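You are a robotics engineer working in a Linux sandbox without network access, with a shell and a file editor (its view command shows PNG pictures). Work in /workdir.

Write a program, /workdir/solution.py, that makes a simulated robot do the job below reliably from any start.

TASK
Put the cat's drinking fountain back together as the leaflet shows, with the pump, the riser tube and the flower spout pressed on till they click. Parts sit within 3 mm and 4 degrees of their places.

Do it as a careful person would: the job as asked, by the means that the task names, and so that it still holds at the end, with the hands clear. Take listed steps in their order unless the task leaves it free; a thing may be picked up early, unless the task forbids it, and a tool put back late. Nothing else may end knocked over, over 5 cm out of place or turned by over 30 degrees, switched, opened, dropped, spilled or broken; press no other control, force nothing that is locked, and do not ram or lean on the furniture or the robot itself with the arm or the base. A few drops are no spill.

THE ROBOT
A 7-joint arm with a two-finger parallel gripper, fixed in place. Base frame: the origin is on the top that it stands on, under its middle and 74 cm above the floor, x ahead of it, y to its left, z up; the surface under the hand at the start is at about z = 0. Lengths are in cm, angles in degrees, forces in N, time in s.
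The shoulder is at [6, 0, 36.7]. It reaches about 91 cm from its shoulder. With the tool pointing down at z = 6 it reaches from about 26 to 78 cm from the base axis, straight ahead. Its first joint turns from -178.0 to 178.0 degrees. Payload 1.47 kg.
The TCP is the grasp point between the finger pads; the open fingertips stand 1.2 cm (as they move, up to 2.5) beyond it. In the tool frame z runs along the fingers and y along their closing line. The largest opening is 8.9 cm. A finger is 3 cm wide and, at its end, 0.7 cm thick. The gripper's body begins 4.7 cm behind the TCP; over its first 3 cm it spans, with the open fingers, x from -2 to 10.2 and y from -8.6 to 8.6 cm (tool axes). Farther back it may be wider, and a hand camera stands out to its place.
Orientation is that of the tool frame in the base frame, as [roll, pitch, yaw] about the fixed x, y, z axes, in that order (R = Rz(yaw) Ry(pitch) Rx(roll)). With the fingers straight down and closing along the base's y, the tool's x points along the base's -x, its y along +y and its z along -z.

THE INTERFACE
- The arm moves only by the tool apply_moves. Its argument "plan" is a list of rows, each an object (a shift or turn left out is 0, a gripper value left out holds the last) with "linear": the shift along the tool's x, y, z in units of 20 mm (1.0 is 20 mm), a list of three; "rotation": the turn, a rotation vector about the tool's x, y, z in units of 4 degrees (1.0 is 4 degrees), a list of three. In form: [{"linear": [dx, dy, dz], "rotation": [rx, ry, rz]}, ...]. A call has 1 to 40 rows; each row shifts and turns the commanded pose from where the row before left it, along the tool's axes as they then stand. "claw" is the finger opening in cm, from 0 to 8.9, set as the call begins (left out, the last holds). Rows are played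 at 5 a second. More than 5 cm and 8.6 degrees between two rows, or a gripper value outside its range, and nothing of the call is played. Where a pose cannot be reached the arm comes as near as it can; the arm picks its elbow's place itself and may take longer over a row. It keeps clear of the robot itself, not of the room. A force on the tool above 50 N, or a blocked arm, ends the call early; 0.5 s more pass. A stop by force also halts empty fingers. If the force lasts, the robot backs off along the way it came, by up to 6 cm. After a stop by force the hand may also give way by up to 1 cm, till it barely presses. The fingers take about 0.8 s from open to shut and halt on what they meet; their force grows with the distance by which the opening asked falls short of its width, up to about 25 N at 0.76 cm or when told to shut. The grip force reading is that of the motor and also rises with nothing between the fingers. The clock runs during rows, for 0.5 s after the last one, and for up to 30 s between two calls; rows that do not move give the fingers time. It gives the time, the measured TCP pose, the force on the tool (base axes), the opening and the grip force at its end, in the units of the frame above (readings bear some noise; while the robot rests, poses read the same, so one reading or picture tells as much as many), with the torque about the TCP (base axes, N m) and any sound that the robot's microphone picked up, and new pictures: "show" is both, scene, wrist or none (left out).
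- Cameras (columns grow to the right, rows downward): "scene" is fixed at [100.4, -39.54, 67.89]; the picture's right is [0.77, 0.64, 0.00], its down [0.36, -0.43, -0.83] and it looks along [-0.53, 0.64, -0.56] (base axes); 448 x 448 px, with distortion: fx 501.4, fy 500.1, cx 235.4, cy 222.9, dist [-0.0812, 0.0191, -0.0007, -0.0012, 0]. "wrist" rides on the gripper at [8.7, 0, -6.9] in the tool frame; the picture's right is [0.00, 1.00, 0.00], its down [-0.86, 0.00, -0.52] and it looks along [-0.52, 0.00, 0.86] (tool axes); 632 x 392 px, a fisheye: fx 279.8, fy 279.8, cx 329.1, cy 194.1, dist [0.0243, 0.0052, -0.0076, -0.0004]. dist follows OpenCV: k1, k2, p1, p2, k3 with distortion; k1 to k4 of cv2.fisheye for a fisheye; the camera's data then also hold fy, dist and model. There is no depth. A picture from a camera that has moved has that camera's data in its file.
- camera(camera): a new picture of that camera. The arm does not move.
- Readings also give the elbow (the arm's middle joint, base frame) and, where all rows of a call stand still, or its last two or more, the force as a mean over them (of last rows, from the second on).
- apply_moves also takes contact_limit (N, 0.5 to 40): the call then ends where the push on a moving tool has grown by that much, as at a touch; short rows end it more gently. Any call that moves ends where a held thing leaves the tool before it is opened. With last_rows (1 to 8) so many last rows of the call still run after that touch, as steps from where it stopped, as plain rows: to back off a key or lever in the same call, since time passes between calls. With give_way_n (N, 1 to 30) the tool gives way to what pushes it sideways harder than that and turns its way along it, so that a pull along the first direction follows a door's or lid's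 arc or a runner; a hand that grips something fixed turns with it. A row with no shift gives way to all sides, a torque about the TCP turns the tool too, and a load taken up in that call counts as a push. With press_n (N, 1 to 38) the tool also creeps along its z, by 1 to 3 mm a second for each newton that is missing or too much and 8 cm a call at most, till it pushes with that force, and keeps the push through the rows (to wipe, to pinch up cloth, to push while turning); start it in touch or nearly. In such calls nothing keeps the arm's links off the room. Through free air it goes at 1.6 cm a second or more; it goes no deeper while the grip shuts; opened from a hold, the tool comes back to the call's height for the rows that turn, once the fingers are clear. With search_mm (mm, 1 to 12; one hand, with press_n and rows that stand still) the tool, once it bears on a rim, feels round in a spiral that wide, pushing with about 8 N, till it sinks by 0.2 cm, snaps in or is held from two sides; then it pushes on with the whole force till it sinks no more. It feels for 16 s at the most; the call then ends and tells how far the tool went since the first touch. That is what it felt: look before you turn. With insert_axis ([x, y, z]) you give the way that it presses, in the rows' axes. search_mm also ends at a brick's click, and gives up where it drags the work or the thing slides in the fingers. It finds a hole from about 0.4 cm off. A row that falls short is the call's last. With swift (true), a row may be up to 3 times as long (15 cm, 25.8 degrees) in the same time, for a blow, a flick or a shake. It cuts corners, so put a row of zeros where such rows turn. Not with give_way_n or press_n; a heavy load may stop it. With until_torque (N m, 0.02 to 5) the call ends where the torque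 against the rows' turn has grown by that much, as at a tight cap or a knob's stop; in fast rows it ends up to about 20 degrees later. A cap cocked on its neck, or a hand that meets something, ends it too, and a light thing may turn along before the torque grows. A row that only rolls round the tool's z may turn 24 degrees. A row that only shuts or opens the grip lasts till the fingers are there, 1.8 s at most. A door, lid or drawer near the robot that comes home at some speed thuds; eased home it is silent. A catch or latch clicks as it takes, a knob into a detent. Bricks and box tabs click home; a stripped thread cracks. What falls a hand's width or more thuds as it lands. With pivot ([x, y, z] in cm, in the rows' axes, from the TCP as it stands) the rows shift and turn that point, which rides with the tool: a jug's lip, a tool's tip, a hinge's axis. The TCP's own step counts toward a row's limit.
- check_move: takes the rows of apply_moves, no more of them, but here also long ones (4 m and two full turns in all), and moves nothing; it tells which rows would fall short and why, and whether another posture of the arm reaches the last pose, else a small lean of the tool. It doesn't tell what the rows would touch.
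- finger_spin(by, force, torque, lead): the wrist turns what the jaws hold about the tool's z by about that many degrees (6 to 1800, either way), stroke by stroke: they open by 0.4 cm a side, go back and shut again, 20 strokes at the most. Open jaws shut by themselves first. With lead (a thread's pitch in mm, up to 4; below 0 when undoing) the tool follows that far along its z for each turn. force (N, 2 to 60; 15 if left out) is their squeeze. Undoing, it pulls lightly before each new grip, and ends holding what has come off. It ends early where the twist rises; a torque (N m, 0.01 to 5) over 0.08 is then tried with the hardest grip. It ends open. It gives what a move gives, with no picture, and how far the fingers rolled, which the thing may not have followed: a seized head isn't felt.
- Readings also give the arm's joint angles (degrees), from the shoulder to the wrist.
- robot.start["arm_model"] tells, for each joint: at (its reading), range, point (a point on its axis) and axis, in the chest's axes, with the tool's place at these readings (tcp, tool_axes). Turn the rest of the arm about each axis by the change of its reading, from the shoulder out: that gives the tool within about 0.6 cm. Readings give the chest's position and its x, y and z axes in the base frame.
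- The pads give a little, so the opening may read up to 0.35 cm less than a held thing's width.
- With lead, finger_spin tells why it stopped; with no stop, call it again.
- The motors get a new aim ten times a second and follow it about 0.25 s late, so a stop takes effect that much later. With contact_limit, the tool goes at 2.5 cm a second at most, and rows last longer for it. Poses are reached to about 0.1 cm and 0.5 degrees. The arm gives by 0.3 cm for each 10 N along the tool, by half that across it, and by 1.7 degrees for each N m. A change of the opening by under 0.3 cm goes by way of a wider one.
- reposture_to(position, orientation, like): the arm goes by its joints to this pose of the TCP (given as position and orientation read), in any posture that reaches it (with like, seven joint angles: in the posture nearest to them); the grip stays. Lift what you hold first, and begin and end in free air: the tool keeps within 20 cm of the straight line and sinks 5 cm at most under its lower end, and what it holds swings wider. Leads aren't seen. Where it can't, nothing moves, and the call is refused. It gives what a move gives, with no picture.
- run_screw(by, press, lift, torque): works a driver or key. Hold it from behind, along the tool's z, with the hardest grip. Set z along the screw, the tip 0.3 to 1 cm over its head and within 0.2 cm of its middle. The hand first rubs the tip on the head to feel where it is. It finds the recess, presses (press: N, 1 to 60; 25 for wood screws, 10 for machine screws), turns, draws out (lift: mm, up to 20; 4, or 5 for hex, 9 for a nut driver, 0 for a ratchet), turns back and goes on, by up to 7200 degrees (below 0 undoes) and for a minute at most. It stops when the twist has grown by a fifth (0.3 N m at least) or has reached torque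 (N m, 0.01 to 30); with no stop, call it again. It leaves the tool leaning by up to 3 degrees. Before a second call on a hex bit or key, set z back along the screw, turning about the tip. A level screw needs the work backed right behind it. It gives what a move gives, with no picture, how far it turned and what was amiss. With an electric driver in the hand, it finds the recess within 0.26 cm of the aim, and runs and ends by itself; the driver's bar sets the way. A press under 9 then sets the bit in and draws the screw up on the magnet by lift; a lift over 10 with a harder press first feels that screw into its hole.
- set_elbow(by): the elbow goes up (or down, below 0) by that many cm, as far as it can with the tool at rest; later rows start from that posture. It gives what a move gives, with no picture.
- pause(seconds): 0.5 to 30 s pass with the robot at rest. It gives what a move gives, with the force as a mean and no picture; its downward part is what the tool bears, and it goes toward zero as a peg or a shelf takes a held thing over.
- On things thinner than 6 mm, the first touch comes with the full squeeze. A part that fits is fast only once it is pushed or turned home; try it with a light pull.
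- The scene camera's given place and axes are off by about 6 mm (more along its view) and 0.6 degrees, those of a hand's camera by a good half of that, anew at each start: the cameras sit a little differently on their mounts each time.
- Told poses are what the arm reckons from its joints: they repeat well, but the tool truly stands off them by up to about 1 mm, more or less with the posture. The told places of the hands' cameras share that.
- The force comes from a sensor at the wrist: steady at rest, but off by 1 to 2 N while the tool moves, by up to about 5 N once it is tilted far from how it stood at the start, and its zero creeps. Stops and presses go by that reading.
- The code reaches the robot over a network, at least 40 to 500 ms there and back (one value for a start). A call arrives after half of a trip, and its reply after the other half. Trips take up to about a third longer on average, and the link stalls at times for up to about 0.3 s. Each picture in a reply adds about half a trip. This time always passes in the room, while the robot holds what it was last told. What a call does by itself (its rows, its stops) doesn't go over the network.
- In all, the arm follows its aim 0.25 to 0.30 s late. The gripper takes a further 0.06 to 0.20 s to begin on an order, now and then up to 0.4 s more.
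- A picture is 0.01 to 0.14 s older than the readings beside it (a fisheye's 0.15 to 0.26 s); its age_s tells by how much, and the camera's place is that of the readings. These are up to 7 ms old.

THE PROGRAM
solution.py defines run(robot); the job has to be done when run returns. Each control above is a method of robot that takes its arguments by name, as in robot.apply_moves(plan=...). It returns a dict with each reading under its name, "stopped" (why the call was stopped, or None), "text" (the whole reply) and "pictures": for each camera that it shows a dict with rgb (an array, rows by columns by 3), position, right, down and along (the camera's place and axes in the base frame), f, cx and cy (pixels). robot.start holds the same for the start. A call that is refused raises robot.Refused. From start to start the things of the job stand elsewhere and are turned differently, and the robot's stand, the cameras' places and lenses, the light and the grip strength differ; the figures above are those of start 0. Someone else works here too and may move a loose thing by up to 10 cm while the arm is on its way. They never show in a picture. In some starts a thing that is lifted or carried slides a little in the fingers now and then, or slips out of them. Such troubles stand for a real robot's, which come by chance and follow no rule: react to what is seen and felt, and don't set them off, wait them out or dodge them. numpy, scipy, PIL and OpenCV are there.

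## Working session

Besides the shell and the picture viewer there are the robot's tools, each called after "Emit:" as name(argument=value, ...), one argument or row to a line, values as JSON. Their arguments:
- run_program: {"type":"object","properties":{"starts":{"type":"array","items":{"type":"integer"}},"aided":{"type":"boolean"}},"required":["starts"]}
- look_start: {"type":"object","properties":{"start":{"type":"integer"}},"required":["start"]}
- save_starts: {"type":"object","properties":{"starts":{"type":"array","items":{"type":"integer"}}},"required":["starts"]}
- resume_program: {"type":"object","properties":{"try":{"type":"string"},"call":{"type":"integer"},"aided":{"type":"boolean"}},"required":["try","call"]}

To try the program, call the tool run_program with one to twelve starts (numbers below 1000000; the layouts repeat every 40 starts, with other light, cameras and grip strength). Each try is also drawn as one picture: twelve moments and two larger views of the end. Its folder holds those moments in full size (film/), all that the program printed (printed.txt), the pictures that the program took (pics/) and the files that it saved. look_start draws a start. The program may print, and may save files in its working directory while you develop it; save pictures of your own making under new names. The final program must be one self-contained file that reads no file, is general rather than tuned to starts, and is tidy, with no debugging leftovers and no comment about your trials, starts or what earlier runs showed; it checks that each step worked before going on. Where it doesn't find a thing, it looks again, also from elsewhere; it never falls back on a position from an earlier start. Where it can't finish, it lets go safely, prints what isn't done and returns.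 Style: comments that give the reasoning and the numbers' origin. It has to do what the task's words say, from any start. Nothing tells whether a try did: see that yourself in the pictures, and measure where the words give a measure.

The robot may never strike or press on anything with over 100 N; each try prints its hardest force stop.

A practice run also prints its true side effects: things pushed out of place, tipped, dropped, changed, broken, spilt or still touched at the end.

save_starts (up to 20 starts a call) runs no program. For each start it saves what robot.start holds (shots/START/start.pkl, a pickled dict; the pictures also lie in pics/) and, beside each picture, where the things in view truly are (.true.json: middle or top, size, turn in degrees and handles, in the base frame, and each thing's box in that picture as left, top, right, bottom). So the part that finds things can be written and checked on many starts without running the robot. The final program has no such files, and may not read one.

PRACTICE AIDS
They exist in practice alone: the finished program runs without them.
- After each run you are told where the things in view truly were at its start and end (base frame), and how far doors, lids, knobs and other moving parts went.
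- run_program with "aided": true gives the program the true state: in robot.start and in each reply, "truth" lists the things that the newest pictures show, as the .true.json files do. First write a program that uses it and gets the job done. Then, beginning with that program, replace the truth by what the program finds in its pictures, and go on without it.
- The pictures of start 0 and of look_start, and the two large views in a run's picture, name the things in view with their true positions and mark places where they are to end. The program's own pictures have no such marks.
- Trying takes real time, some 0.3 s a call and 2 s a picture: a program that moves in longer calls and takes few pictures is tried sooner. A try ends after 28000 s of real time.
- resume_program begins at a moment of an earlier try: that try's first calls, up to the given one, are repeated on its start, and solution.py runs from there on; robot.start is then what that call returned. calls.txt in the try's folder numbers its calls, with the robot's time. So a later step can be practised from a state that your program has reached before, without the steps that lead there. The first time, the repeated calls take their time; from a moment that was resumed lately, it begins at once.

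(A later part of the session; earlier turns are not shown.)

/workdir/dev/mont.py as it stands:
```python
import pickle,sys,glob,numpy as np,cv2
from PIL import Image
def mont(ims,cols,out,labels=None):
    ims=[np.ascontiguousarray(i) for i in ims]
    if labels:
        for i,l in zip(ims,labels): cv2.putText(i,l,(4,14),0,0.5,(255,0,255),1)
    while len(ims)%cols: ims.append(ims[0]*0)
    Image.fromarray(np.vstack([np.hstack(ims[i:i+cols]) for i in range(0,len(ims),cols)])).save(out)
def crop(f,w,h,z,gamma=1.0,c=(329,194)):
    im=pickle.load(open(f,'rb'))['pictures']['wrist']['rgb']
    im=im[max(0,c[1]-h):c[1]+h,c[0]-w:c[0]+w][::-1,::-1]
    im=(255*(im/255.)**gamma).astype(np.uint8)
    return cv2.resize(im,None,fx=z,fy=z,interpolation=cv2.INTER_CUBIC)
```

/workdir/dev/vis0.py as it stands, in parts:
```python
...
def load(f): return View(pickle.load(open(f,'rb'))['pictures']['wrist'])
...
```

```bash
cd /workdir && cat src/4_arm.py src/5_table.py
```

```text
# ---------------------------------------------------------------- the arm

SHOULDER = np.array([6.0, 0.0, 36.7])
UPPER_ARM, FOREARM = 29.77, 35.12        # from the arm model
WRIST_BACK, WRIST_ASIDE = 24.68, 7.6     # the wrist's middle, from the TCP
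MOST_SPIN = 140                          # the last joint ends at 175; the rest is left for the elbow's swing


def azimuth(point):
    return bearing(point - SHOULDER)


def tool_axes(yaw, pitch=0.0):
    """Fingers down with the camera toward the yaw, then swung toward it about the closing line."""
    return turn(yaw * UP) @ np.diag([1.0, -1.0, -1.0]) @ turn([0, pitch, 0])


def tool_yaw(tool):
    return bearing(tool.R[:, 1]) + 90


def spin_of(tool):
    """The tool's yaw against the arm's direction, which the last joint has to make."""
    return wrap(tool_yaw(tool) - azimuth(tool.p))


def backed(tool, distance):
    return tool.shifted(-distance * tool.R[:, 2])


def wrist_of(tool):
    """The wrist's middle as seen from the shoulder, with the elbow up."""
    along, out = tool.R[:, 2], heading(azimuth(tool.p))
    aside = out - along * (out @ along)
    return tool.p - WRIST_BACK * along - WRIST_ASIDE * aside / np.linalg.norm(aside) - SHOULDER


def in_reach(tool):
    return 14.5 < np.linalg.norm(wrist_of(tool)) < UPPER_ARM + FOREARM - 0.4 and abs(spin_of(tool)) <= MOST_SPIN


def route(start, end, height, dip=0.0):
    """Poses up to a height, round the arm's base and down. A dip cuts the arc toward the base."""
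    def polar(tool):
        return np.array([azimuth(tool.p), apart(tool.p, SHOULDER), spin_of(tool)])

    first, last = polar(start), polar(end)
    leans = [turn(-tool_yaw(tool) * UP) @ tool.R for tool in (start, end)]
    swing = turn_of(leans[0].T @ leans[1])
    size = max(apart(start.p, end.p) / 2.5, abs(last[0] + last[2] - first[0] - first[2]) / 7.5,
               np.linalg.norm(swing) / 5, 1)
    poses = []
    for t in np.linspace(0, 1, int(np.ceil(size)) + 1):
        angle, radius, spin = first + t * (last - first)
        radius = max(radius - dip * np.sin(np.pi * t), min(first[1], last[1], 28))
        poses.append(Pose(at_height(SHOULDER + radius * heading(angle), height),
                          turn((angle + spin) * UP) @ leans[0] @ turn(t * swing)))
    return poses + [end]


def between(start, poses, step, angle=8.0):
    """The poses with enough between them that no step is longer than asked."""
    filled = []
    for end in poses:
        shift, swing = end.p - start.p, turn_of(start.R.T @ end.R)
        count = int(np.ceil(max(np.linalg.norm(shift) / step, np.linalg.norm(swing) / angle) - 1e-6))
        filled += [Pose(start.p + shift * k / count, start.R @ turn(swing * k / count)) for k in range(1, count + 1)]
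        start = end
    return filled


def rows_of(start, poses):
    steps = [a.inverse() @ b for a, b in zip([start] + poses, poses)]
    return [{"linear": (step.p / 2).tolist(), "rotation": (turn_of(step.R) / 4).tolist()} for step in steps]


class Arm:
    """Rows add to the commanded pose, not to the measured one, so both are kept."""

    def __init__(self, robot):
        self.robot = robot
        self.clicks = 0    # clicks heard, less the pops of something coming loose again
        self._read(robot.start)
        self.aim = self.pose

    def _read(self, reply):
        angles = Rotation.from_euler("xyz", reply["orientation"], degrees=True)
        self.pose = Pose(np.array(reply["position"], float), angles.as_matrix())
        self.gap, self.joints = reply["finger_gap"], reply["joint angles"]
        self.force = np.array(reply["contact_force"], float)
        self.stopped = reply["stopped"]
        heard = " ".join(row for row in reply["text"].split("\n") if row.startswith("heard"))
        self.clicks += heard.count("snap") - heard.count("pop")

    def follow(self, poses, step=3.0, **options):
        """Goes through the poses; tells whether it came to the last one."""
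        # The arm lags by 0.3 s and a picture by 0.25 s, so each move ends with two still rows.
        poses = between(self.aim, poses, step) + 2 * poses[-1:]
        while poses:
            batch, poses = poses[:40], poses[40:]
            start = self.aim
            self._read(self.robot.apply_moves(plan=rows_of(start, batch), **options))
            self.aim = batch[-1]
            if self.stopped:
                # The command stays on its way, as far along as the tool got.
                self.aim = min([start] + between(start, batch, 0.02, 0.2), key=self._miss)
            if self._miss(self.aim) > 0.7:
                self.aim = self.pose
                return False
            if self.stopped:
                return False
        return True

    def _miss(self, pose):
        """How far the tool is from a pose; a degree counts as the 0.2 cm by which it moves the camera."""
        return np.linalg.norm(pose.p - self.pose.p) + 0.2 * np.linalg.norm(turn_of(pose.R.T @ self.pose.R))

    def move(self, pose, step=3.0, **options):
        return self.follow([pose], step, **options)

    def can(self, poses):
        poses = between(self.aim, poses, 12, 30)
        return "would fall short" not in self.robot.check_move(plan=rows_of(self.aim, poses))

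    def grip(self, opening):
        self._read(self.robot.apply_moves(plan=[{}], claw=round(float(opening), 2)))

    def raise_elbow(self):
        """Turns let the elbow swing aside, which uses up the last joint's range."""
        if abs(self.joints[2]) > 40:
            self._read(self.robot.set_elbow(by=30))

    def reposture(self, tool):
        """Goes to a pose with the fingers down, in the posture that has the elbow straight up."""
        wrist = wrist_of(tool)
        span = np.linalg.norm(wrist)

        def angle(a, b, opposite):
            return np.degrees(np.arccos(np.clip((a * a + b * b - opposite ** 2) / (2 * a * b), -1, 1)))

        # At zero, the upper arm leans 10.2 degrees forward and the forearm 12.7 back.
        shoulder = np.degrees(np.arccos(wrist[2] / span)) - angle(UPPER_ARM, span, FOREARM) - 10.2
        elbow = 202.9 - angle(UPPER_ARM, FOREARM, span)
        like = [azimuth(tool.p), shoulder, 0, elbow, 0, 180 - shoulder - elbow, -spin_of(tool)]
        angles = Rotation.from_matrix(tool.R).as_euler("xyz", degrees=True)
        self._read(self.robot.reposture_to(position=tool.p.tolist(), orientation=angles.tolist(),
                                           like=[float(joint) for joint in like]))
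        self.aim = self.pose if self.stopped else tool

    def picture(self, camera="wrist"):
        return self.robot.camera(camera=camera)["pictures"][camera]


# ---------------------------------------------------------------- the parts, and room for the hand

class Part(NamedTuple):
    radius: float
    height: float
    width: float = 0.0     # between the fingers
    tip: float = 0.0       # how high on it the fingertips stand, clear of any disc below
    seat: tuple = ()       # its place in the basin's frame
    entry: float = 0.0     # how far above its seat it first meets what guides it
    clicks: bool = False


# In the leaflet's order.
PARTS = {"pump": Part(2.7, 3.9, 3.4, 1.3, (0, 0, 0.6), 0.8, clicks=True),
         "foam": Part(2.0, 2.8, 3.4, 1.4, (3.29, 0, 0.6), 3.0),
         "tube": Part(1.1, 7.0, 1.56, 3.5, (0, 0, 3.6), 0.9, clicks=True),
         "carrier": Part(7.8, 2.0, 3.0, 0.8, (0, 0, 4.2), 6.4),
         "filter": Part(7.0, 2.3, 3.9, 1.25, (0, 0, 4.5), 6.1),
         "lid": Part(8.6, 2.7, 2.75, 1.75, (0, 0, 6.7), 3.9),
         "flower": Part(2.3, 2.7, 4.5, 0.8, (0, 0, 9.8), 0.8, clicks=True)}
SHAPES = {"basin": Part(8.5, 7.2), **PARTS}
OPEN_BY = 2.0      # how much wider than a part the fingers come down
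LOOK_FROM = 9.0    # from how far back the hand first looks at a part that it is to take
# The plate of the robot's own stand, which overhangs the table: its lowest and highest corner.
STAND = np.array([[-13.5, -12.3, 7.0], [14.2, 21.7, 10.2]])


def box_points(x, y, z, step=2.0):
    """Points on the faces of a box with these ranges."""
    ticks = [np.linspace(low, high, int(np.ceil((high - low) / step)) + 1) for low, high in (x, y, z)]
    points = np.array(list(product(*ticks)))
    return points[((points == points.min(0)) | (points == points.max(0))).any(1)]


# Behind the fingers: the palm, the camera on its bracket, a box on the other side, and the wrist.
HAND = np.vstack([box_points((-2.5, 2.5), (-5.5, 5.5), (-9, -4.7)), box_points((2.5, 11.2), (-4, 4), (-10, -4.7)),
                  box_points((-5.4, -2.5), (-4, 4), (-12, -7), 3)]
                 + [ring(4.8, z, count=12)[0] for z in range(-26, -9, 3)])


def hand_points(gap):
    fingers = [np.vstack([block, (block + np.roll(block, 4, 0)) / 2, (block + np.roll(block, 1, 0)) / 2])
               for block in finger_blocks(gap)]
    return np.vstack([HAND] + fingers)


def part_points(name):
    part = SHAPES[name]
    return np.vstack([ring(radius, z, count=int(3 * radius) + 5)[0]
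                      for radius in np.arange(part.radius, 0, -2) for z in (0, part.height)])


def distance_outside(beyond):
    """The signed distance to a shape, from how far a point lies beyond it along each axis."""
    return np.linalg.norm(np.maximum(beyond, 0), axis=-1) + np.minimum(beyond.max(-1), 0)


class Table:
    """Where the things stand and where bare wood was seen. Whatever is neither (the leaflet,
    a plant, the wall) is taken to be tall."""
    REACH = 110

    def __init__(self):
        self.things = {}
        self.bare = np.zeros((2 * self.REACH + 1,) * 2, bool)
        self.xy = np.moveaxis(np.indices(self.bare.shape), 0, -1) - self.REACH
        self.bare |= ((self.xy >= STAND[0, :2]) & (self.xy <= STAND[1, :2])).all(-1)
        self.room = np.zeros(self.bare.shape)

    def note(self, views):
        self.bare |= Chart(views, (0, 0), self.REACH, 1.0).layer("wood", 0)[0] > 0.5
        for name, pose in self.things.items():
            self.bare |= np.linalg.norm(self.xy - pose.p[:2], axis=-1) < SHAPES[name].radius + 1
        # Thin strips are shadows and ground hidden behind the parts.
        tall = binary_opening(~self.bare, np.ones((5, 5)), border_value=1)
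        self.room = distance_transform_edt(~tall) - distance_transform_edt(tall)

    def room_at(self, points):
        cells = np.clip(np.round(points[..., :2]).astype(int) + self.REACH, 0, 2 * self.REACH)
        return self.room[cells[..., 0], cells[..., 1]]

    def clearance(self, points, but=()):
        """The least distance from the points to anything but the table's top."""
        points = points.reshape(-1, 3)
        # The leaflet leans back by 0.5 cm for each cm of height, and the plant ends at 34 cm.
        gaps = [np.maximum(self.room_at(points) + 0.35 * points[:, 2], points[:, 2] - 34),
                distance_outside(np.maximum(STAND[0] - points, points - STAND[1]))]
        for name, pose in self.things.items():
            if name not in but:
                local, shape = pose.inverse().of(points), SHAPES[name]
                gaps.append(distance_outside(np.column_stack([
                    np.hypot(local[:, 0], local[:, 1]) - shape.radius,
                    np.maximum(local[:, 2] - shape.height, -local[:, 2])])))
        return float(np.min(gaps))

    def way(self, start, end, body, but=()):
        """The lowest route on which the body keeps 2 cm from everything, or as much as its ends do."""
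        wanted = min(2.0, self.clearance(start.of(body), but), self.clearance(end.of(body), but)) - 0.2
        chord = (1 - np.cos(np.radians(azimuth(end.p) - azimuth(start.p)) / 2)) * apart(end.p, SHOULDER)
        tried = []
        for height, dip in product(max(start.p[2], end.p[2]) + np.array([0, 3, 6, 10, 15, 22]), (chord, 0, chord + 12)):
            poses = route(start, end, height, dip)
            tried.append((self.clearance(np.array([pose.of(body) for pose in [start] + between(start, poses, 3)]), but), poses))
            if tried[-1][0] >= wanted:
                break
        return max(tried, key=lambda entry: round(entry[0], 1))[1]

    def grasps(self, name, pose):
        """Ways to grip an upright part, the best first, as (cost, tool's pose in the part's frame).
        A leaning hand reaches farther out and in, but cannot go into the basin."""
        part = PARTS[name]
        body, found = hand_points(part.width + OPEN_BY), []
        for yaw, pitch in product(range(0, 360, 180 if name in ("pump", "foam") else 15),
                                  (0, -10, 10, -20, 20, -30, 30, 40, 47)):
            axes = tool_axes(yaw, pitch)
            # The middle of the fingertips, or for a leaning hand nearly their lower corner, is on the axis.
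            bite = np.array([-1.2 * np.clip(pitch / 35, -1, 1), 0, fingertip(part.width)])
            lowest = (1.5 - abs(bite[0])) * abs(np.sin(np.radians(pitch)))
            grasp = Pose((part.tip + lowest) * UP - axes @ bite, axes)
            tool = pose @ grasp
            if not (in_reach(tool) and in_reach(backed(tool, LOOK_FROM))):
                continue
            points = np.array([backed(tool, back).of(body) for back in (0, 2, 4, 6, LOOK_FROM)])
            gap = min(self.clearance(points, but=[name]), tool.of(HAND)[:, 2].min() - part.height / 2)
            if gap > 0.3:
                crowding = 3 * max(2.5 - gap, 0) + 0.5 * max(5 - self.room_at(points).min(), 0)
                found.append((crowding + 8 * (pitch != 0) + abs(pitch) / 10 + abs(spin_of(tool)) / 100, grasp))
        return sorted(found, key=lambda entry: entry[0])

    def free_spots(self, name, near):
        """Places in easy reach with room all round for the part and the fingers, the nearest first."""
        spots = np.array([at_height(SHOULDER + radius * heading(angle), 0)
                          for radius in range(28, 66, 3) for angle in np.arange(-120, 120, 170 / radius)])
        room = self.room_at(spots) - 2
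        for other, pose in self.things.items():
            if other != name:
                room = np.minimum(room, np.linalg.norm((spots - pose.p)[:, :2], axis=1) - SHAPES[other].radius)
        cramped = np.maximum(max(PARTS[name].radius + 2, 7) - room, 0)
        order = np.argsort(np.linalg.norm((spots - near)[:, :2], axis=1) + 12 * cramped)
        return [spots[k] for k in order if room[k] > PARTS[name].radius + 0.7]
```

```bash
cd /workdir && cat src/6_job.py dev/tail.py dev/lib.py lg build.sh
```

```text
# ---------------------------------------------------------------- the job

class Stuck(Exception):
    """The job cannot go on."""


class Retry(Exception):
    """A step did not work out; the part has to be found and taken anew."""


class Job:
    def __init__(self, robot):
        self.arm = Arm(robot)
        self.scene = View(robot.start["pictures"]["scene"])
        self.table = Table()
        self.things = self.table.things
        self.mount, self.wood = np.zeros(6), None
        self.done = []
        self.held, self.in_hand = None, None   # the part's name, and its pose in the tool's frame

    # ---- looking

    def look(self):
        view = View(self.arm.picture(), self.arm.gap, self.mount, self.wood)
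        self.wood = view.wood if self.wood is None else self.wood
        return view

    def look_round(self, point, height, spins=(-135, -45, 45, 135)):
        """Pictures all round a point; the camera looks inward past the fingers."""
        views = []
        for spin in spins[::1 if spin_of(self.arm.aim) < 0 else -1]:
            self.travel(Pose(at_height(point, height), tool_axes(azimuth(point) + spin)))
            views.append(self.look())
        return views

    def spot(self, name, views, middle, reach):
        """The fit of a thing that stands on the table within reach of a point, or None."""
        taken = [(pose.p, SHAPES[other].radius) for other, pose in self.things.items() if other != name]
        chart = Chart(views, middle, reach, 0.4 if reach > 20 else 0.25)
        for _, point in chart.candidates(LOOKS[name], taken + [(SHOULDER, 12)], count=4):
            if apart(point, SHOULDER) < 95:
                found = locate(views, name, point)
                if found.support > GOOD_FIT:
                    return found
        return None

    def survey(self):
        """Finds the basin, learns how the camera sits on its mount, and finds the parts."""
        places = Chart([self.scene], (35, 0), 75, 0.5).candidates(LOOKS["basin"], [(SHOULDER, 15)], least=0.02)
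        point = places[0][1]
        self.arm.move(Pose(at_height(self.arm.aim.p, 37), self.arm.aim.R))
        self.arm.reposture(Pose(at_height(point, 36), tool_axes(azimuth(point) - 135)))
        high = self.look_round(point, 36)
        point = Chart(high, point, 14, 0.4).candidates(LOOKS["basin"], least=0.02)[0][1]
        centred = (3, 3, 0, 0, 0, 0)
        found = fit(high, "basin", upright(point), centred, (20, 14, 10, 7, 5, 5), mount_freedom=0.4)
        self.things["basin"], self.mount = found.pose, found.mount
        self.table.note(high)
        low = self.look_round(found.pose.p, 15)
        found = fit(high + low, "basin", found.pose, centred, (10, 7, 5, 5), mount_freedom=0.4)
        found = fit(high + low, "basin", locate(low, "basin", found.pose.p).pose, windows=(3, 2, 2, 2), mount_freedom=0.4)
        self.things["basin"], self.mount = found.pose, found.mount
        for name in sorted(PARTS, key=lambda name: -PARTS[name].radius):
            part = self.spot(name, high, found.pose.p, 70)
            if part:
                self.things[name] = part.pose
        self.table.note(high + low)

    def refind(self, name, view):
        """Brings a part's pose up to date from a near picture; tells how far it was off."""
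        before = self.things[name]
        found = fit([view], name, before, windows=(7, 4, 3, 2))
        if found.support < SURE_FIT:
            found = self.spot(name, [view], before.p, 14)
        if not found:
            del self.things[name]
            raise Retry(f"the {name} is no longer where it was")
        self.things[name] = found.pose
        return apart(found.pose.p, before.p)

    # ---- moving

    def travel(self, tool, but=()):
        body = hand_points(self.arm.gap)
        if self.held:
            body = np.vstack([body, self.in_hand.of(part_points(self.held))])
        if not self.arm.follow(self.table.way(self.arm.aim, tool, body, but)):
            raise Retry(f"the arm stopped on its way: {self.arm.stopped}")
        self.arm.raise_elbow()

    def creep(self, tool, step=0.5, limit=5):
        return self.arm.move(tool, step, contact_limit=limit)

    # ---- taking and setting down

    def choose_grasp(self, name):
        pose = self.things[name]
        for _, grasp in self.table.grasps(name, pose)[:12]:
            tool = pose @ grasp
            if self.arm.can(route(self.arm.aim, backed(tool, LOOK_FROM), 20) + [tool]):
                return grasp
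        raise Stuck(f"the hand finds no way to the {name}")

    def take(self, name):
        part, arm = PARTS[name], self.arm
        grasp = self.choose_grasp(name)
        if name == "foam":
            # The fingers are wider than the foam; they must not overhang on the pump's side.
            grasp = grasp.shifted([0.65, 0, 0])
        arm.grip(part.width + OPEN_BY)
        self.travel(backed(self.things[name] @ grasp, LOOK_FROM))
        for back in (LOOK_FROM, part.height - part.tip + 1.5, 0):
            before = self.things[name]
            tool = backed(before @ grasp, back)
            if back < LOOK_FROM and not self.creep(tool):
                raise Retry(f"the hand met something on its way to the {name}")
            view = self.look()
            if self.refind(name, view) > (1.5 if back else 0.4):
                raise Retry(f"the {name} was moved")
        arm.grip(part.width - 0.4 if name == "foam" else 0)
        if abs(arm.gap - part.width) > 0.4:
            raise Retry(f"the fingers shut to {arm.gap} cm, which is not the {name}'s width")
        found = fit([self.look()], name, self.things[name], windows=(7, 4, 3, 2))
        self.held, self.in_hand = name, arm.pose.inverse() @ found.pose
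        del self.things[name]
        arm.move(backed(arm.aim, 3), 1)

    def check_hold(self, view):
        """Brings the held part's pose in the hand up to date."""
        arm = self.arm
        found = fit([view], self.held, arm.pose @ self.in_hand, (0.3, 0.1, 0.05, 0.3, 1, 1), about=arm.pose)
        self.in_hand = arm.pose.inverse() @ found.pose

    def release(self):
        name = self.held
        self.things[name] = self.arm.pose @ self.in_hand
        self.arm.grip(PARTS[name].width + 0.9)
        self.held = None

    def set_aside(self):
        """Stands the held part on a free spot, from where it can be taken straight from above."""
        name, arm = self.held, self.arm
        now = arm.aim @ self.in_hand
        for spot in self.table.free_spots(name, now.p)[:60]:
            pose = upright(spot, now.yaw + azimuth(spot) - azimuth(now.p))
            tool = pose @ self.in_hand.inverse()
            points = np.array([backed(tool, back).of(hand_points(arm.gap + 1)) for back in (0, 4, LOOK_FROM)])
            if in_reach(tool) and self.table.clearance(points) > 1:
                grasps = self.table.grasps(name, pose)
                if grasps and grasps[0][0] < 6:
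                    break
        else:
            raise Stuck(f"there is no free spot for the {name}")
        self.travel(tool.shifted(2 * UP))
        self.creep(tool.shifted(-0.5 * UP), 0.15, 3)
        self.release()
        self.things[name] = pose
        arm.move(backed(arm.aim, 5), 1.5)

    # ---- putting in

    def seat_of(self, name, yaw=0.0):
        return self.things["basin"] @ upright(PARTS[name].seat, yaw, PARTS[name].seat[2])

    def check_basin(self, view):
        found = fit([view], "basin", self.things["basin"], (3, 3, 0, 0, 0, 1))
        if found.support > 0.3:
            self.things["basin"] = found.pose

    def put_in(self):
        name, arm = self.held, self.arm
        part = PARTS[name]
        yaws = [0] if name == "foam" else np.arange(0, 360, PERIODS[name][0])
        yaw = min(yaws, key=lambda yaw: abs(spin_of(self.seat_of(name, yaw) @ self.in_hand.inverse())))

        def home():
            return self.seat_of(name, yaw) @ self.in_hand.inverse()

        above = home().shifted((max(part.entry, 7.2 - part.seat[2]) + 2) * UP)
        self.travel(above.shifted(-5 * above.R[:, 0] * (part.radius > 5)))
        view = self.look()
        if "lid" not in self.done:
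            self.check_basin(view)
        self.check_hold(view)
        if not arm.follow([above, home().shifted((part.entry + 0.7) * UP)], 0.5, contact_limit=5):
            raise Retry(f"the {name} met something above its place")
        self.check_hold(self.look())
        clicks = arm.clicks
        arm.follow([home().shifted((part.entry + 0.25) * UP), home().shifted(-0.6 * UP)], 0.15, contact_limit=4)
        short = arm.pose.p[2] - home().p[2]
        print(name, "short %.2f" % short, "clicks", arm.clicks - clicks)
        self.release()
        self.things[name] = self.seat_of(name, yaw)
        arm.move(backed(arm.aim, max(17 - arm.aim.p[2], 5)), 1.5)
        self.look()

    def install(self, name):
        for _ in range(5):
            try:
                if name not in self.things:
                    found = self.spot(name, self.look_round(self.things["basin"].p, 36), self.things["basin"].p, 70)
                    if not found:
                        raise Stuck(f"the {name} was not found")
                    self.things[name] = found.pose
                self.take(name)
                self.check_hold(self.look())
                if abs(self.in_hand.R[2, 2]) < np.cos(np.radians(5)):
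                    self.set_aside()
                    continue
                self.put_in()
                self.done.append(name)
                return
            except Retry as trouble:
                print(trouble)
                if self.held:
                    raise Stuck("held")
                self.arm.grip(max(self.arm.gap, PARTS[name].width + 0.9))
                self.arm.move(backed(self.arm.aim, 6), 1.5)
        raise Stuck(f"the {name} could not be put in")


def run(robot):
    job = Job(robot)
    try:
        job.survey()
        for name in PARTS:
            job.install(name)
    except Stuck as trouble:
        print("Not done:", trouble)


# ======== DEV TAIL
import pickle as _pk, traceback as _tb, builtins as _bi, time as _time
_NM={'basin':'basin','pump':'pump','block':'foam','tube':'tube','carrier':'carrier','filter':'filter','lid':'lid','spout':'flower','leaflet':'leaflet','fern':'fern'}
_L=open('log.txt','w',buffering=1); _S={'truth':{},'pic':0,'call':0,'job':None}
np.set_printoptions(precision=2,suppress=True,linewidth=250)
def _log(*a): _bi.print(*a,file=_L)
def print(*a): _log('PRINT',*a); _bi.print(*a)
class _Robot:
    def __init__(s,r): s.r=r; s.start=r.start; s.Refused=r.Refused
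    def __getattr__(s,n):
        f=getattr(s.r,n)
        def g(**k):
            r=f(**k); _S['call']+=1
            if n=='camera':
                _S['pic']+=1; j=_S['job']
                if 'truth' in r: _S['truth']={_NM.get(t['name'].split()[-1],t['name']):t for t in r['truth']}
                _pk.dump(dict(r,gap=j.arm.gap,mount=j.mount,wood=j.wood,tool=(j.arm.pose.p,j.arm.pose.R),things={a:(b.p,b.R) for a,b in j.things.items()},held=j.held,in_hand=j.held and (j.in_hand.p,j.in_hand.R)),open('p%03d.pkl'%_S['pic'],'wb'))
                _log('  #%d pic %d'%(_S['call'],_S['pic']),k['camera'])
            elif n=='check_move':
                _log('  #%d check'%_S['call'],r['text'][:260].replace('\n',' | '))
            else:
                ex=[x[:110] for x in r['text'].split('\n') if x.split(':')[0] not in('t','position','orientation','contact_force','torque','finger_gap','grasp_force','joint angles','elbow','chest position','chest axes',"joints allow a turn about the tool's z of",'mean force','truth')]
                _log('  #%d'%_S['call'],n[:5],len(k.get('plan',[])),{a:b for a,b in k.items() if a not in('plan','like','position','orientation')} or '','t',r['t'],r['position'],'F',r['contact_force'],'T',r['torque'],'gap',r['finger_gap'],'J',[round(r['joint angles'][i]) for i in (2,6)],*ex)
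            return r
        return g
_fit=fit; _depth=[0]
def _cmp(name,pose):
    t=_S['truth'].get(name)
    if not t: return ''
    c=pose.of([0,0,SHAPES[name].height/2])
    return 'err %s yaw %.1f tilt %.1f/%s'%(c-t['centre'],wrap(pose.yaw-t['yaw'],PERIODS[name][0]),pose.tilt,t['tilt'])
def fit(views,name,guess,*a,**k):
    f=_fit(views,name,guess,*a,**k)
    if not _depth[0]: _log('    fit',name,len(views),'sup %.2f'%f.support,'at',f.pose.p,'moved',f.pose.p-guess.p,turn_of(f.pose.R@guess.R.T),_cmp(name,f.pose))
    return f
_locate=locate
def locate(views,name,point,*a,**k):
    _depth[0]+=1; f=_locate(views,name,point,*a,**k); _depth[0]-=1
    if not _depth[0]: _log('    locate',name,'sup %.2f'%f.support,'at',f.pose.p,'from',point,_cmp(name,f.pose))
    return f
def _wrap(n):
    f=getattr(Job,n)
    def g(s,*a,**k):
        _log('>',n,*[x for x in a if isinstance(x,str)]); r=f(s,*a,**k)
        if n=='choose_grasp': t=s.things[a[0]]@r; _log('    grasp spin %.0f pitch %.0f r %.1f'%(spin_of(t),180-t.tilt,apart(t.p,SHOULDER)))
        return r
    setattr(Job,n,g)
for _n in list(vars(Job)):
    if callable(getattr(Job,_n)) and _n[0]!='_' and _n not in('look','travel','creep','seat_of','refind','check_hold','check_basin','home'): _wrap(_n)
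_init=Job.__init__
def _i(s,r): _init(s,r); _S['job']=s
Job.__init__=_i
_run=run
def run(robot):
    t0=_time.time()
    try: _run(_Robot(robot))
    except Exception: _log(_tb.format_exc()); _bi.print(_tb.format_exc()[-400:])
    _log('END calls',_S['call'],'pics',_S['pic'],'real',round(_time.time()-t0))
import sys,glob,pickle,json,time
sys.path.insert(0,'/workdir/dev')
from mont import *
exec(''.join(open(f).read() for f in sorted(glob.glob('/workdir/src/*.py'))))
NM={'basin':'basin','pump':'pump','block':'foam','tube':'tube','carrier':'carrier','filter':'filter','lid':'lid','spout':'flower','leaflet':'leaflet','fern':'fern'}
def truths(ts): return {NM[t['name'].split()[-1]]:t for t in ts}
def start_truth(s):
    T={}
    for c in('scene','wrist'): T.update(truths(json.load(open(f'/workdir/shots/{s%40}/pics/000_{c}.true.json'))['things']))
    return T
def pk(f,gap=8.88,**k):
    r=pickle.load(open(f,'rb')); c=list(r['pictures'])[0]
    return View(r['pictures'][c],gap if c=='wrist' else None,**k)
np.set_printoptions(precision=2,suppress=True,linewidth=200)
def draw(v,name,pose,size=480,w=2):
    z=4; im=cv2.resize(v.rgb,None,fx=z,fy=z,interpolation=cv2.INTER_CUBIC); U=[]
    for e in edges_of(name,pose.inverse().of(v.camera.p)):
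        P,sl,off,st=measure(v,pose,e,w); u=v.project(P); U.append(u)
        for a,o,s in zip(u,off,st): cv2.circle(im,tuple(int(b) for b in (a+.5)*z),2,(0,255,0) if abs(o)<1 and s>2 else (255,0,0),-1)
    U=np.vstack(U)
    if not len(U): U=np.array([[0,0],[632,392.]])
    c=(U.min(0)+U.max(0))/2*z; h=int((U.max(0)-U.min(0)).max()*z/2+40)
    return cv2.resize(cv2.getRectSubPix(im,(2*h,2*h),(float(c[0]),float(c[1]))),(size,size),interpolation=cv2.INTER_AREA)
def tpose(t): return upright(t['centre'],t['yaw'],t['foot_top_z'][0])
OLD={v:k for k,v in NM.items()}
#!/bin/bash
# lg RUN START from-regex [lines] [occurrence]
f=$(ls -d /workdir/runs/$1_start$2)/log.txt
n=$(grep -n -E "$3" $f | sed -n "${5:-1}p" | cut -d: -f1)
tail -n +${n:-1} $f | sed 's/stopped in row \([0-9]*\): the force on the tool changed.*/STOP\1/; s/contact_limit/cl/; s/ J \[[^]]*\]//; s/  */ /g; s/\[ /[/g; s/ \]/]/g' | awk '/ pic [0-9]+ wrist/{p=" p"$3; next} {print $0 p; p=""}' | head -${4:-30} | cut -c1-220
#!/bin/sh
cd /workdir; cat src/*.py > solution.py; [ "$1" = final ] || cat dev/tail.py >> solution.py; python3 -m py_compile solution.py && wc -l solution.py; rm -rf __pycache__
```

View /workdir/start0/pics/000_scene.png

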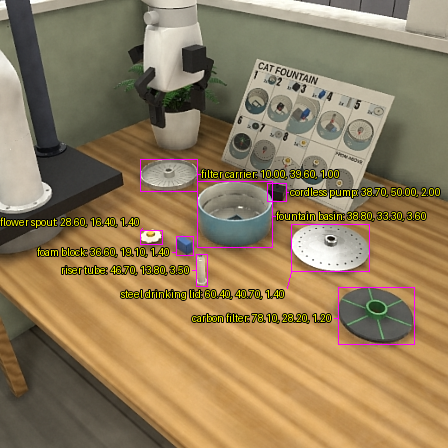

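```bash
cd /workdir && ls runs | tr '\n' ' '; echo; ls runs/011_start10 | tr '\n' ' '; echo; ./lg 011 10 "> put_in" 100 1; cat dev/mont.py
```

```text
002_start1 004_start0 005_start10 006_start10 007_start10 008_start0 008_start1 008_start11 008_start12 008_start2 008_start3 008_start4 008_start5 008_start6 008_start7 008_start8 008_start9 009_start10 010_start10 011_start10 012_start0 012_start1 012_start13 012_start15 012_start22 012_start3 012_start30 012_start33 012_start37 012_start38 012_start8 012_start9 
calls.txt film film.png log.txt p001.pkl p002.pkl p003.pkl p004.pkl p005.pkl p006.pkl p007.pkl p008.pkl p009.pkl p010.pkl p011.pkl p012.pkl p013.pkl p014.pkl p015.pkl p016.pkl p017.pkl p018.pkl p019.pkl p020.pkl p021.pkl p022.pkl p023.pkl p024.pkl p025.pkl p026.pkl p027.pkl p028.pkl p029.pkl p030.pkl p031.pkl p032.pkl p033.pkl p034.pkl p035.pkl p036.pkl p037.pkl p038.pkl p039.pkl p040.pkl p041.pkl p042.pkl p043.pkl p044.pkl p045.pkl p046.pkl p047.pkl p048.pkl p049.pkl p050.pkl p051.pkl p052.pkl p053.pkl p054.pkl p055.pkl p056.pkl p057.pkl p058.pkl p059.pkl p060.pkl p061.pkl p062.pkl p063.pkl p064.pkl pics printed.txt solution.py 
> put_in
 #32 apply 21 t 56.5 [47.1, 8.36, 12.87] F [0.2, 0.1, -0.5] T [0.0, 0.03, -0.01] gap 3.4
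 fit basin 1 sup 0.86 at [47.12 8.48 0.] moved [-0.01 0.03 0.] [0. 0. 0.17] err [0.02 -0.02 -0.] yaw 0.5 tilt 0.0/0 p14
 fit pump 1 sup 1.00 at [47.09 8.38 9.16] moved [0.02 -0.01 0.03] [0.22 0.24 0.09] err [-0. 0.07 0.01] yaw 0.6 tilt 0.4/0
 #34 apply 1 t 57.6 [47.09, 8.36, 12.84] F [0.3, 0.2, -0.5] T [-0.01, 0.03, 0.0] gap 3.4
 #35 apply 15 {'cl': 5} t 61.2 [47.13, 8.39, 5.56] F [-0.2, -0.1, -0.7] T [0.02, -0.05, 0.01] gap 3.4
 fit pump 1 sup 0.69 at [47.09 8.44 1.84] moved [-0.06 0.05 -0.01] [0.29 0.29 0.41] err [-0.01 0.03 -0.01] yaw 1.0 tilt 0.3/0 p15
 #37 apply 1 t 62.3 [47.22, 8.5, 5.42] F [0.2, 0.1, -0.6] T [-0.02, 0.03, -0.01] gap 3.4
 #38 apply 1 t 63.1 [47.07, 8.44, 5.39] F [0.0, 0.2, -0.7] T [-0.02, -0.01, -0.01] gap 3.4
 #39 apply 12 {'cl': 4} t 65.6 [47.09, 8.48, 4.33] F [1.1, 1.0, -3.2] T [0.0, 0.05, -0.01] gap 3.4 heard: snap STOP9
PRINT pump short 0.01 clicks 1
> release
 #40 apply 1 {'claw': 4.3} t 66.7 [47.07, 8.43, 4.38] F [0.2, 0.1, -0.1] T [-0.01, 0.03, 0.01] gap 4.31
 #41 apply 9 t 69.2 [47.03, 8.51, 17.12] F [0.1, 0.1, -0.1] T [-0.01, 0.01, 0.01] gap 4.31
> install foam p16
> take foam
> choose_grasp foam
 #43 check every row is in reach
 grasp spin -62 pitch 0 r 57.5
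 #44 apply 1 {'claw': 5.4} t 70.7 [47.05, 8.5, 17.1] F [0.1, 0.1, -0.1] T [0.0, 0.02, 0.0] gap 5.4
 #45 apply 9 t 73.2 [62.35, 12.87, 12.97] F [0.1, 0.1, 0.1] T [-0.02, 0.02, 0.01] gap 5.4
 fit foam 1 sup 0.98 at [61.87 13.33 0.] moved [-0.04 -0.12 0.] [0. 0. -0.13] err [-0.03 -0.07 -0.] yaw 0.7 tilt 0.0/0 p17
 #47 apply 13 {'cl': 5} t 76.6 [62.27, 12.81, 6.82] F [0.2, 0.2, -0.1] T [-0.02, 0.0, 0.01] gap 5.4
 fit foam 1 sup 1.00 at [61.92 13.43 0.] moved [0.04 0.1 0.] [0. 0. 0.31] err [0.02 0.03 -0.] yaw 1.0 tilt 0.0/0 p18
 #49 apply 6 {'cl': 5} t 78.6 [62.35, 12.94, 3.98] F [0.3, -0.1, 0.0] T [0.01, 0.02, 0.01] gap 5.4
 fit foam 1 sup 0.92 at [61.84 13.37 0.] moved [-0.08 -0.06 0.] [0. 0. 0.29] err [-0.06 -0.03 -0.] yaw 1.3 tilt 0.0/0 p19
 #51 apply 1 {'claw': 3.0} t 80.6 [62.32, 12.92, 3.95] F [0.3, 0.0, 0.1] T [0.0, 0.02, 0.0] gap 3.4
 fit foam 1 sup 1.00 at [61.81 13.44 0.] moved [-0.03 0.07 0.] [0. 0. -0.27] err [-0.09 0.04 -0.] yaw 0.0 tilt 0.0/0 p20
 #53 apply 3 t 82.1 [62.25, 12.89, 6.91] F [0.1, 0.1, 0.1] T [-0.01, 0.0, 0.0] gap 3.4
 fit foam 1 sup 1.00 at [61.74 13.43 2.95] moved [0. 0.03 -0.02] [0.17 0.13 -0.01] err [-0.16 0.03 -0.05] yaw 0.0 tilt 0.2/0 p21
> put_in
 #55 apply 9 t 84.7 [50.14, 5.9, 13.26] F [0.1, 0.3, 0.1] T [-0.02, 0.03, 0.0] gap 3.4
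 fit basin 1 sup 0.84 at [47.06 8.39 0.] moved [-0.06 -0.09 0.] [0. 0. -0.11] err [-0.04 -0.11 -0.] yaw 0.4 tilt 0.0/0 p22
 fit foam 1 sup 1.00 at [49.57 6.32 9.29] moved [-0.01 -0.04 -0.01] [-0.04 -0.01 0.01] err [-0.03 0.02 -0.01] yaw 0.3 tilt 0.1/0
 #57 apply 1 t 85.7 [50.17, 5.91, 13.28] F [0.3, 0.3, -0.1] T [-0.03, 0.05, 0.0] gap 3.4
 #58 apply 11 {'cl': 5} t 88.6 [50.1, 5.78, 8.21] F [0.2, 0.1, -0.3] T [-0.01, 0.02, 0.01] gap 3.4
 fit foam 1 sup 0.95 at [49.49 6.19 4.24] moved [-0.03 -0.01 -0.] [0. 0.02 -0.01] err [-0.11 -0.01 -0.06] yaw 0.3 tilt 0.1/0 p23
 #60 apply 1 t 89.5 [50.19, 5.99, 8.1] F [-0.2, 0.0, -0.1] T [0.0, -0.05, 0.01] gap 3.4
 #61 apply 1 t 90.4 [50.24, 5.83, 7.98] F [-0.1, 0.3, 0.0] T [-0.04, -0.04, 0.0] gap 3.4
 #62 apply 26 {'cl': 4} t 95.3 [50.18, 5.82, 5.13] F [-0.1, 0.3, 0.2] T [-0.02, 0.0, 0.01] gap 3.4 STOP22
PRINT foam short 0.55 clicks 0
> release
 #63 apply 1 {'claw': 4.3} t 96.4 [50.17, 5.82, 5.12] F [0.0, 0.2, -0.1] T [-0.04, -0.03, 0.0] gap 4.31
 #64 apply 8 t 98.7 [50.13, 5.78, 16.92] F [-0.1, 0.4, -0.4] T [-0.04, -0.02, 0.0] gap 4.31
> install tube p24
> take tube
> choose_grasp tube
 #66 check every row is in reach
 grasp spin -33 pitch 0 r 38.2
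 #67 apply 1 {'claw': 3.56} t 100.5 [50.14, 5.82, 16.9] F [0.1, 0.3, -0.1] T [-0.05, 0.01, 0.01] gap 3.51
 #68 apply 9 t 102.9 [38.03, 20.76, 15.03] F [-0.4, -0.1, 0.0] T [0.03, -0.08, 0.0] gap 3.51
 fit tube 1 sup 0.95 at [38.08 20.79 0.] moved [-0.04 0.06 0.] [0. 0. -0.] err [-0.02 -0.11 -0.] yaw 0.0 tilt 0.0/0 p25
 #70 apply 9 {'cl': 5} t 105.6 [38.1, 20.81, 11.01] F [0.1, -0.1, 0.0] T [0.02, 0.0, 0.01] gap 3.51
 fit tube 1 sup 0.98 at [38.11 20.87 0.] moved [0.03 0.07 0.] [0. 0. -0.] err [0.01 -0.03 -0.] yaw -0.0 tilt 0.0/0 p26
 #72 apply 11 {'cl': 5} t 108.6 [38.08, 20.91, 6.07] F [0.2, 0.2, 0.1] T [-0.03, 0.02, 0.02] gap 3.51
 fit tube 1 sup 0.76 at [38.13 20.85 0.] moved [0.03 -0.02 0.] [0. 0. 0.01] err [0.03 -0.05 -0.] yaw 0.0 tilt 0.0/0 p27
> spot tube
 locate tube sup 0.76 at [38.13 20.85 0.] from [38.23 20.78 0.] err [0.03 -0.05 0.] yaw 0.0 tilt 0.0/0
 #74 apply 1 {'claw': 0.0} t 110.1 [38.07, 20.92, 6.08] F [0.4, 0.1, 0.2] T [0.0, 0.06, 0.02] gap 1.6
 fit tube 1 sup 0.70 at [38.14 20.85 0.] moved [0.01 0. 0.] [0. 0. 0.] err [0.04 -0.05 0.] yaw 0.0 tilt 0.0/0 p28
 #76 apply 3 t 111.5 [38.04, 20.9, 9.08] F [0.2, 0.1, -0.3] T [0.0, 0.03, -0.01] gap 1.6
 fit tube 1 sup 0.78 at [38.12 20.86 3.] moved [0.02 0.03 -0.] [0.08 0.11 -0.] err [0.03 -0.05 -0.] yaw 0.0 tilt 0.2/0 p29
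> put_in
 #78 apply 10 t 114.3 [46.84, 8.49, 15.35] F [-0.3, 0.0, -0.1] T [0.0, -0.06, 0.01] gap 1.6
 fit basin 1 sup 0.75 at [47.12 8.41 0.] moved [0.06 0.02 0.] [0. 0. 0.03] err [0.02 -0.09 -0.] yaw 0.4 tilt 0.0/0 p30
 fit tube 1 sup 0.45 at [46.93 8.45 9.28] moved [-0.03 -0.01 0.01] [0.05 -0.22 -0.] err [0.01 -0.06 -0.02] yaw 0.1 tilt 0.3/0
 #80 apply 1 t 115.3 [46.85, 8.45, 15.34] F [0.1, 0.1, -0.2] T [-0.01, 0.01, -0.01] gap 1.6
 #81 apply 9 {'cl': 5} t 117.8 [47.01, 8.46, 11.1] F [0.0, 0.0, -0.1] T [0.02, -0.01, 0.0] gap 1.6
 fit tube 1 sup 0.30 at [47.05 8.44 5.03] moved [-0.05 0.02 0.] [0.01 -0.04 0.] err [-0.07 -0.06 0.03] yaw 0.1 tilt 0.4/0 p31
 #83 apply 1 t 118.8 [47.1, 8.41, 11.0] F [-0.2, 0.0, -0.1] T [0.0, -0.04, 0.01] gap 1.6
 #84 apply 13 {'cl': 4} t 121.7 [47.06, 8.46, 9.69] F [-1.1, 1.1, -1.5] T [0.07, 0.0, 0.0] gap 1.6 heard: snap STOP11
PRINT tube short 0.02 clicks 1
> release
 #85 apply 1 {'claw': 2.46} t 123.0 [47.1, 8.45, 9.74] F [0.1, 0.1, 0.0] T [0.0, -0.01, -0.01] gap 2.49
 #86 apply 5 t 124.6 [47.1, 8.49, 17.11] F [0.0, 0.2, -0.1] T [0.0, -0.02, -0.01] gap 2.49
> install carrier p32
> take carrier
> choose_grasp carrier
 #88 check every row is in reach
 grasp spin -2 pitch 0 r 66.4
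 #89 apply 1 {'claw': 4.8} t 126.4 [47.09, 8.5, 17.06] F [-0.1, -0.1, -0.2] T [0.02, -0.05, 0.0] gap 4.77
 #90 apply 13 t 129.6 [66.5, 27.37, 12.43] F [0.3, 0.0, 0.6] T [0.01, 0.02, 0.0] gap 4.77
 fit carrier 1 sup 0.88 at [66.48 27.25 0.] moved [0.01 -0.13 0.] [0. 0. 0.14] err [-0.12 -0.05 0.05] yaw -0.1 tilt 0.0/0 p33
 #92 apply 13 {'cl': 5} t 133.1 [66.46, 27.26, 6.04] F [-0.1, 0.6, -0.3] T [-0.06, -0.03, 0.02] gap 4.77
 fit carrier 1 sup 0.96 at [66.51 27.3 0.] moved [0.03 0.04 0.] [0. 0. 0.04] err [-0.09 -0. 0.05] yaw -0.0 tilt 0.0/0 p34
 #94 apply 6 {'cl': 5} t 135.1 [66.55, 27.33, 3.25] F [-0.3, -0.1, 0.2] T [0.04, -0.05, 0.01] gap 4.77
 fit carrier 1 sup 0.95 at [66.52 27.28 0.] moved [0.01 -0.02 0.] [0. 0. -0.01] err [-0.08 -0.02 0.05] yaw -0.1 tilt 0.0/0 p35
 #96 apply 1 {'claw': 0.0} t 137.1 [66.53, 27.29, 3.29] F [-0.3, 0.1, -0.1] T [-0.02, -0.07, 0.0] gap 3.0
 fit carrier 1 sup 0.88 at [66.47 27.23 0.] moved [-0.05 -0.05 0.] [0. 0. -0.02] err [-0.03 -0.07 0.05] yaw -0.1 tilt 0.0/0 p36
 #98 apply 3 t 138.5 [66.49, 27.3, 6.19] F [-0.2, 0.0, -0.9] T [0.01, -0.03, 0.01] gap 3.0
 fit carrier 1 sup 0.93 at [66.49 27.23 2.9] moved [0.06 -0. 0.] [0.05 -0.19 0.06] err [-0.02 -0.07 0.05] yaw -0.0 tilt 0.1/0 p37
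> put_in
 #100 apply 17 t 142.9 [42.14, 8.11, 15.94] F [0.1, 0.2, -0.7] T [-0.02, 0.0, 0.01] gap 3.0
 fit basin 1 sup 0.20 at [47.11 8.46 0.] moved [-0. 0.05 0.] [0. 0. -0.01] err [0.01 -0.04 -0.] yaw 0.4 tilt 0.0/0 p38
 fit carrier 1 sup 0.89 at [42.08 8.07 12.62] moved [-0.04 0.02 -0.03] [0.07 0.14 -0.02] err [-0.02 -0.03 0.07] yaw 0.5 tilt 0.2/0
 #102 apply 3 t 144.3 [47.17, 8.53, 15.88] F [-0.2, 0.1, -0.6] T [-0.01, -0.03, 0.0] gap 3.0
 #103 apply 3 {'cl': 5} t 145.6 [47.15, 8.55, 14.44] F [0.2, 0.3, -0.5] T [-0.03, 0.0, 0.01] gap 3.0
 fit carrier 1 sup 0.90 at [47.09 8.5 11.13] moved [0.01 -0.02 0.01] [-0.01 -0.01 -0.02] err [-0.01 -0.01 0.08] yaw 0.4 tilt 0.2/0 p39
 #105 apply 1 t 146.7 [47.21, 8.39, 14.31] F [-0.2, -0.1, -0.6] T [0.04, -0.03, 0.01] gap 3.0
 #106 apply 1 t 147.5 [47.15, 8.55, 14.15] F [0.0, 0.1, -0.3] T [-0.01, -0.01, 0.0] gap 3.0
import pickle,sys,glob,numpy as np,cv2
from PIL import Image
def mont(ims,cols,out,labels=None):
    ims=[np.ascontiguousarray(i) for i in ims]
    if labels:
        for i,l in zip(ims,labels): cv2.putText(i,l,(4,14),0,0.5,(255,0,255),1)
    while len(ims)%cols: ims.append(ims[0]*0)
    Image.fromarray(np.vstack([np.hstack(ims[i:i+cols]) for i in range(0,len(ims),cols)])).save(out)
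def crop(f,w,h,z,gamma=1.0,c=(329,194)):
    im=pickle.load(open(f,'rb'))['pictures']['wrist']['rgb']
    im=im[max(0,c[1]-h):c[1]+h,c[0]-w:c[0]+w][::-1,::-1]
    im=(255*(im/255.)**gamma).astype(np.uint8)
    return cv2.resize(im,None,fx=z,fy=z,interpolation=cv2.INTER_CUBIC)
```

```bash
cd /workdir && grep -n -E "pic [0-9]+|^> (put_in|release|install)" runs/011_start10/log.txt | awk '{printf "%s %s %s | ", $2,$3,$4}' | sed 's/#[0-9]* pic//g' | cut -c1-1500; cat > /tmp/m1.py <<'E'
import sys; sys.path.insert(0,'/workdir/dev')
from mont import *
run=sys.argv[1]; ids=[int(a) for a in sys.argv[3:]]
ims=[pickle.load(open(f'/workdir/runs/{run}/p{i:03d}.pkl','rb'))['pictures']['wrist']['rgb'][::-1,::-1] for i in ids]
mont(ims,int(sys.argv[2]),'/tmp/m.png',[str(i) for i in ids])
E
cp /tmp/m1.py dev/m1.py; python3 dev/m1.py 011_start10 3 16 24 32 40 48 56 64 38 62
```

```text
 1 |  2 |  3 |  4 |  5 |  6 |  7 |  8 | install pump  |  9 |  10 |  11 |  12 |  13 | put_in   |  14 |  15 | release   |  16 | install foam  |  17 |  18 |  19 |  20 |  21 | put_in   |  22 |  23 | release   |  24 | install tube  |  25 |  26 |  27 |  28 |  29 | put_in   |  30 |  31 | release   |  32 | install carrier  |  33 |  34 |  35 |  36 |  37 | put_in   |  38 |  39 | release   |  40 | install filter  |  41 |  42 |  43 |  44 |  45 | put_in   |  46 |  47 | release   |  48 | install lid  |  49 |  50 |  51 |  52 |  53 | put_in   |  54 |  55 | release   |  56 | install flower  |  57 |  58 |  59 |  60 |  61 | put_in   |  62 |  63 | release   |  64 | 
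```

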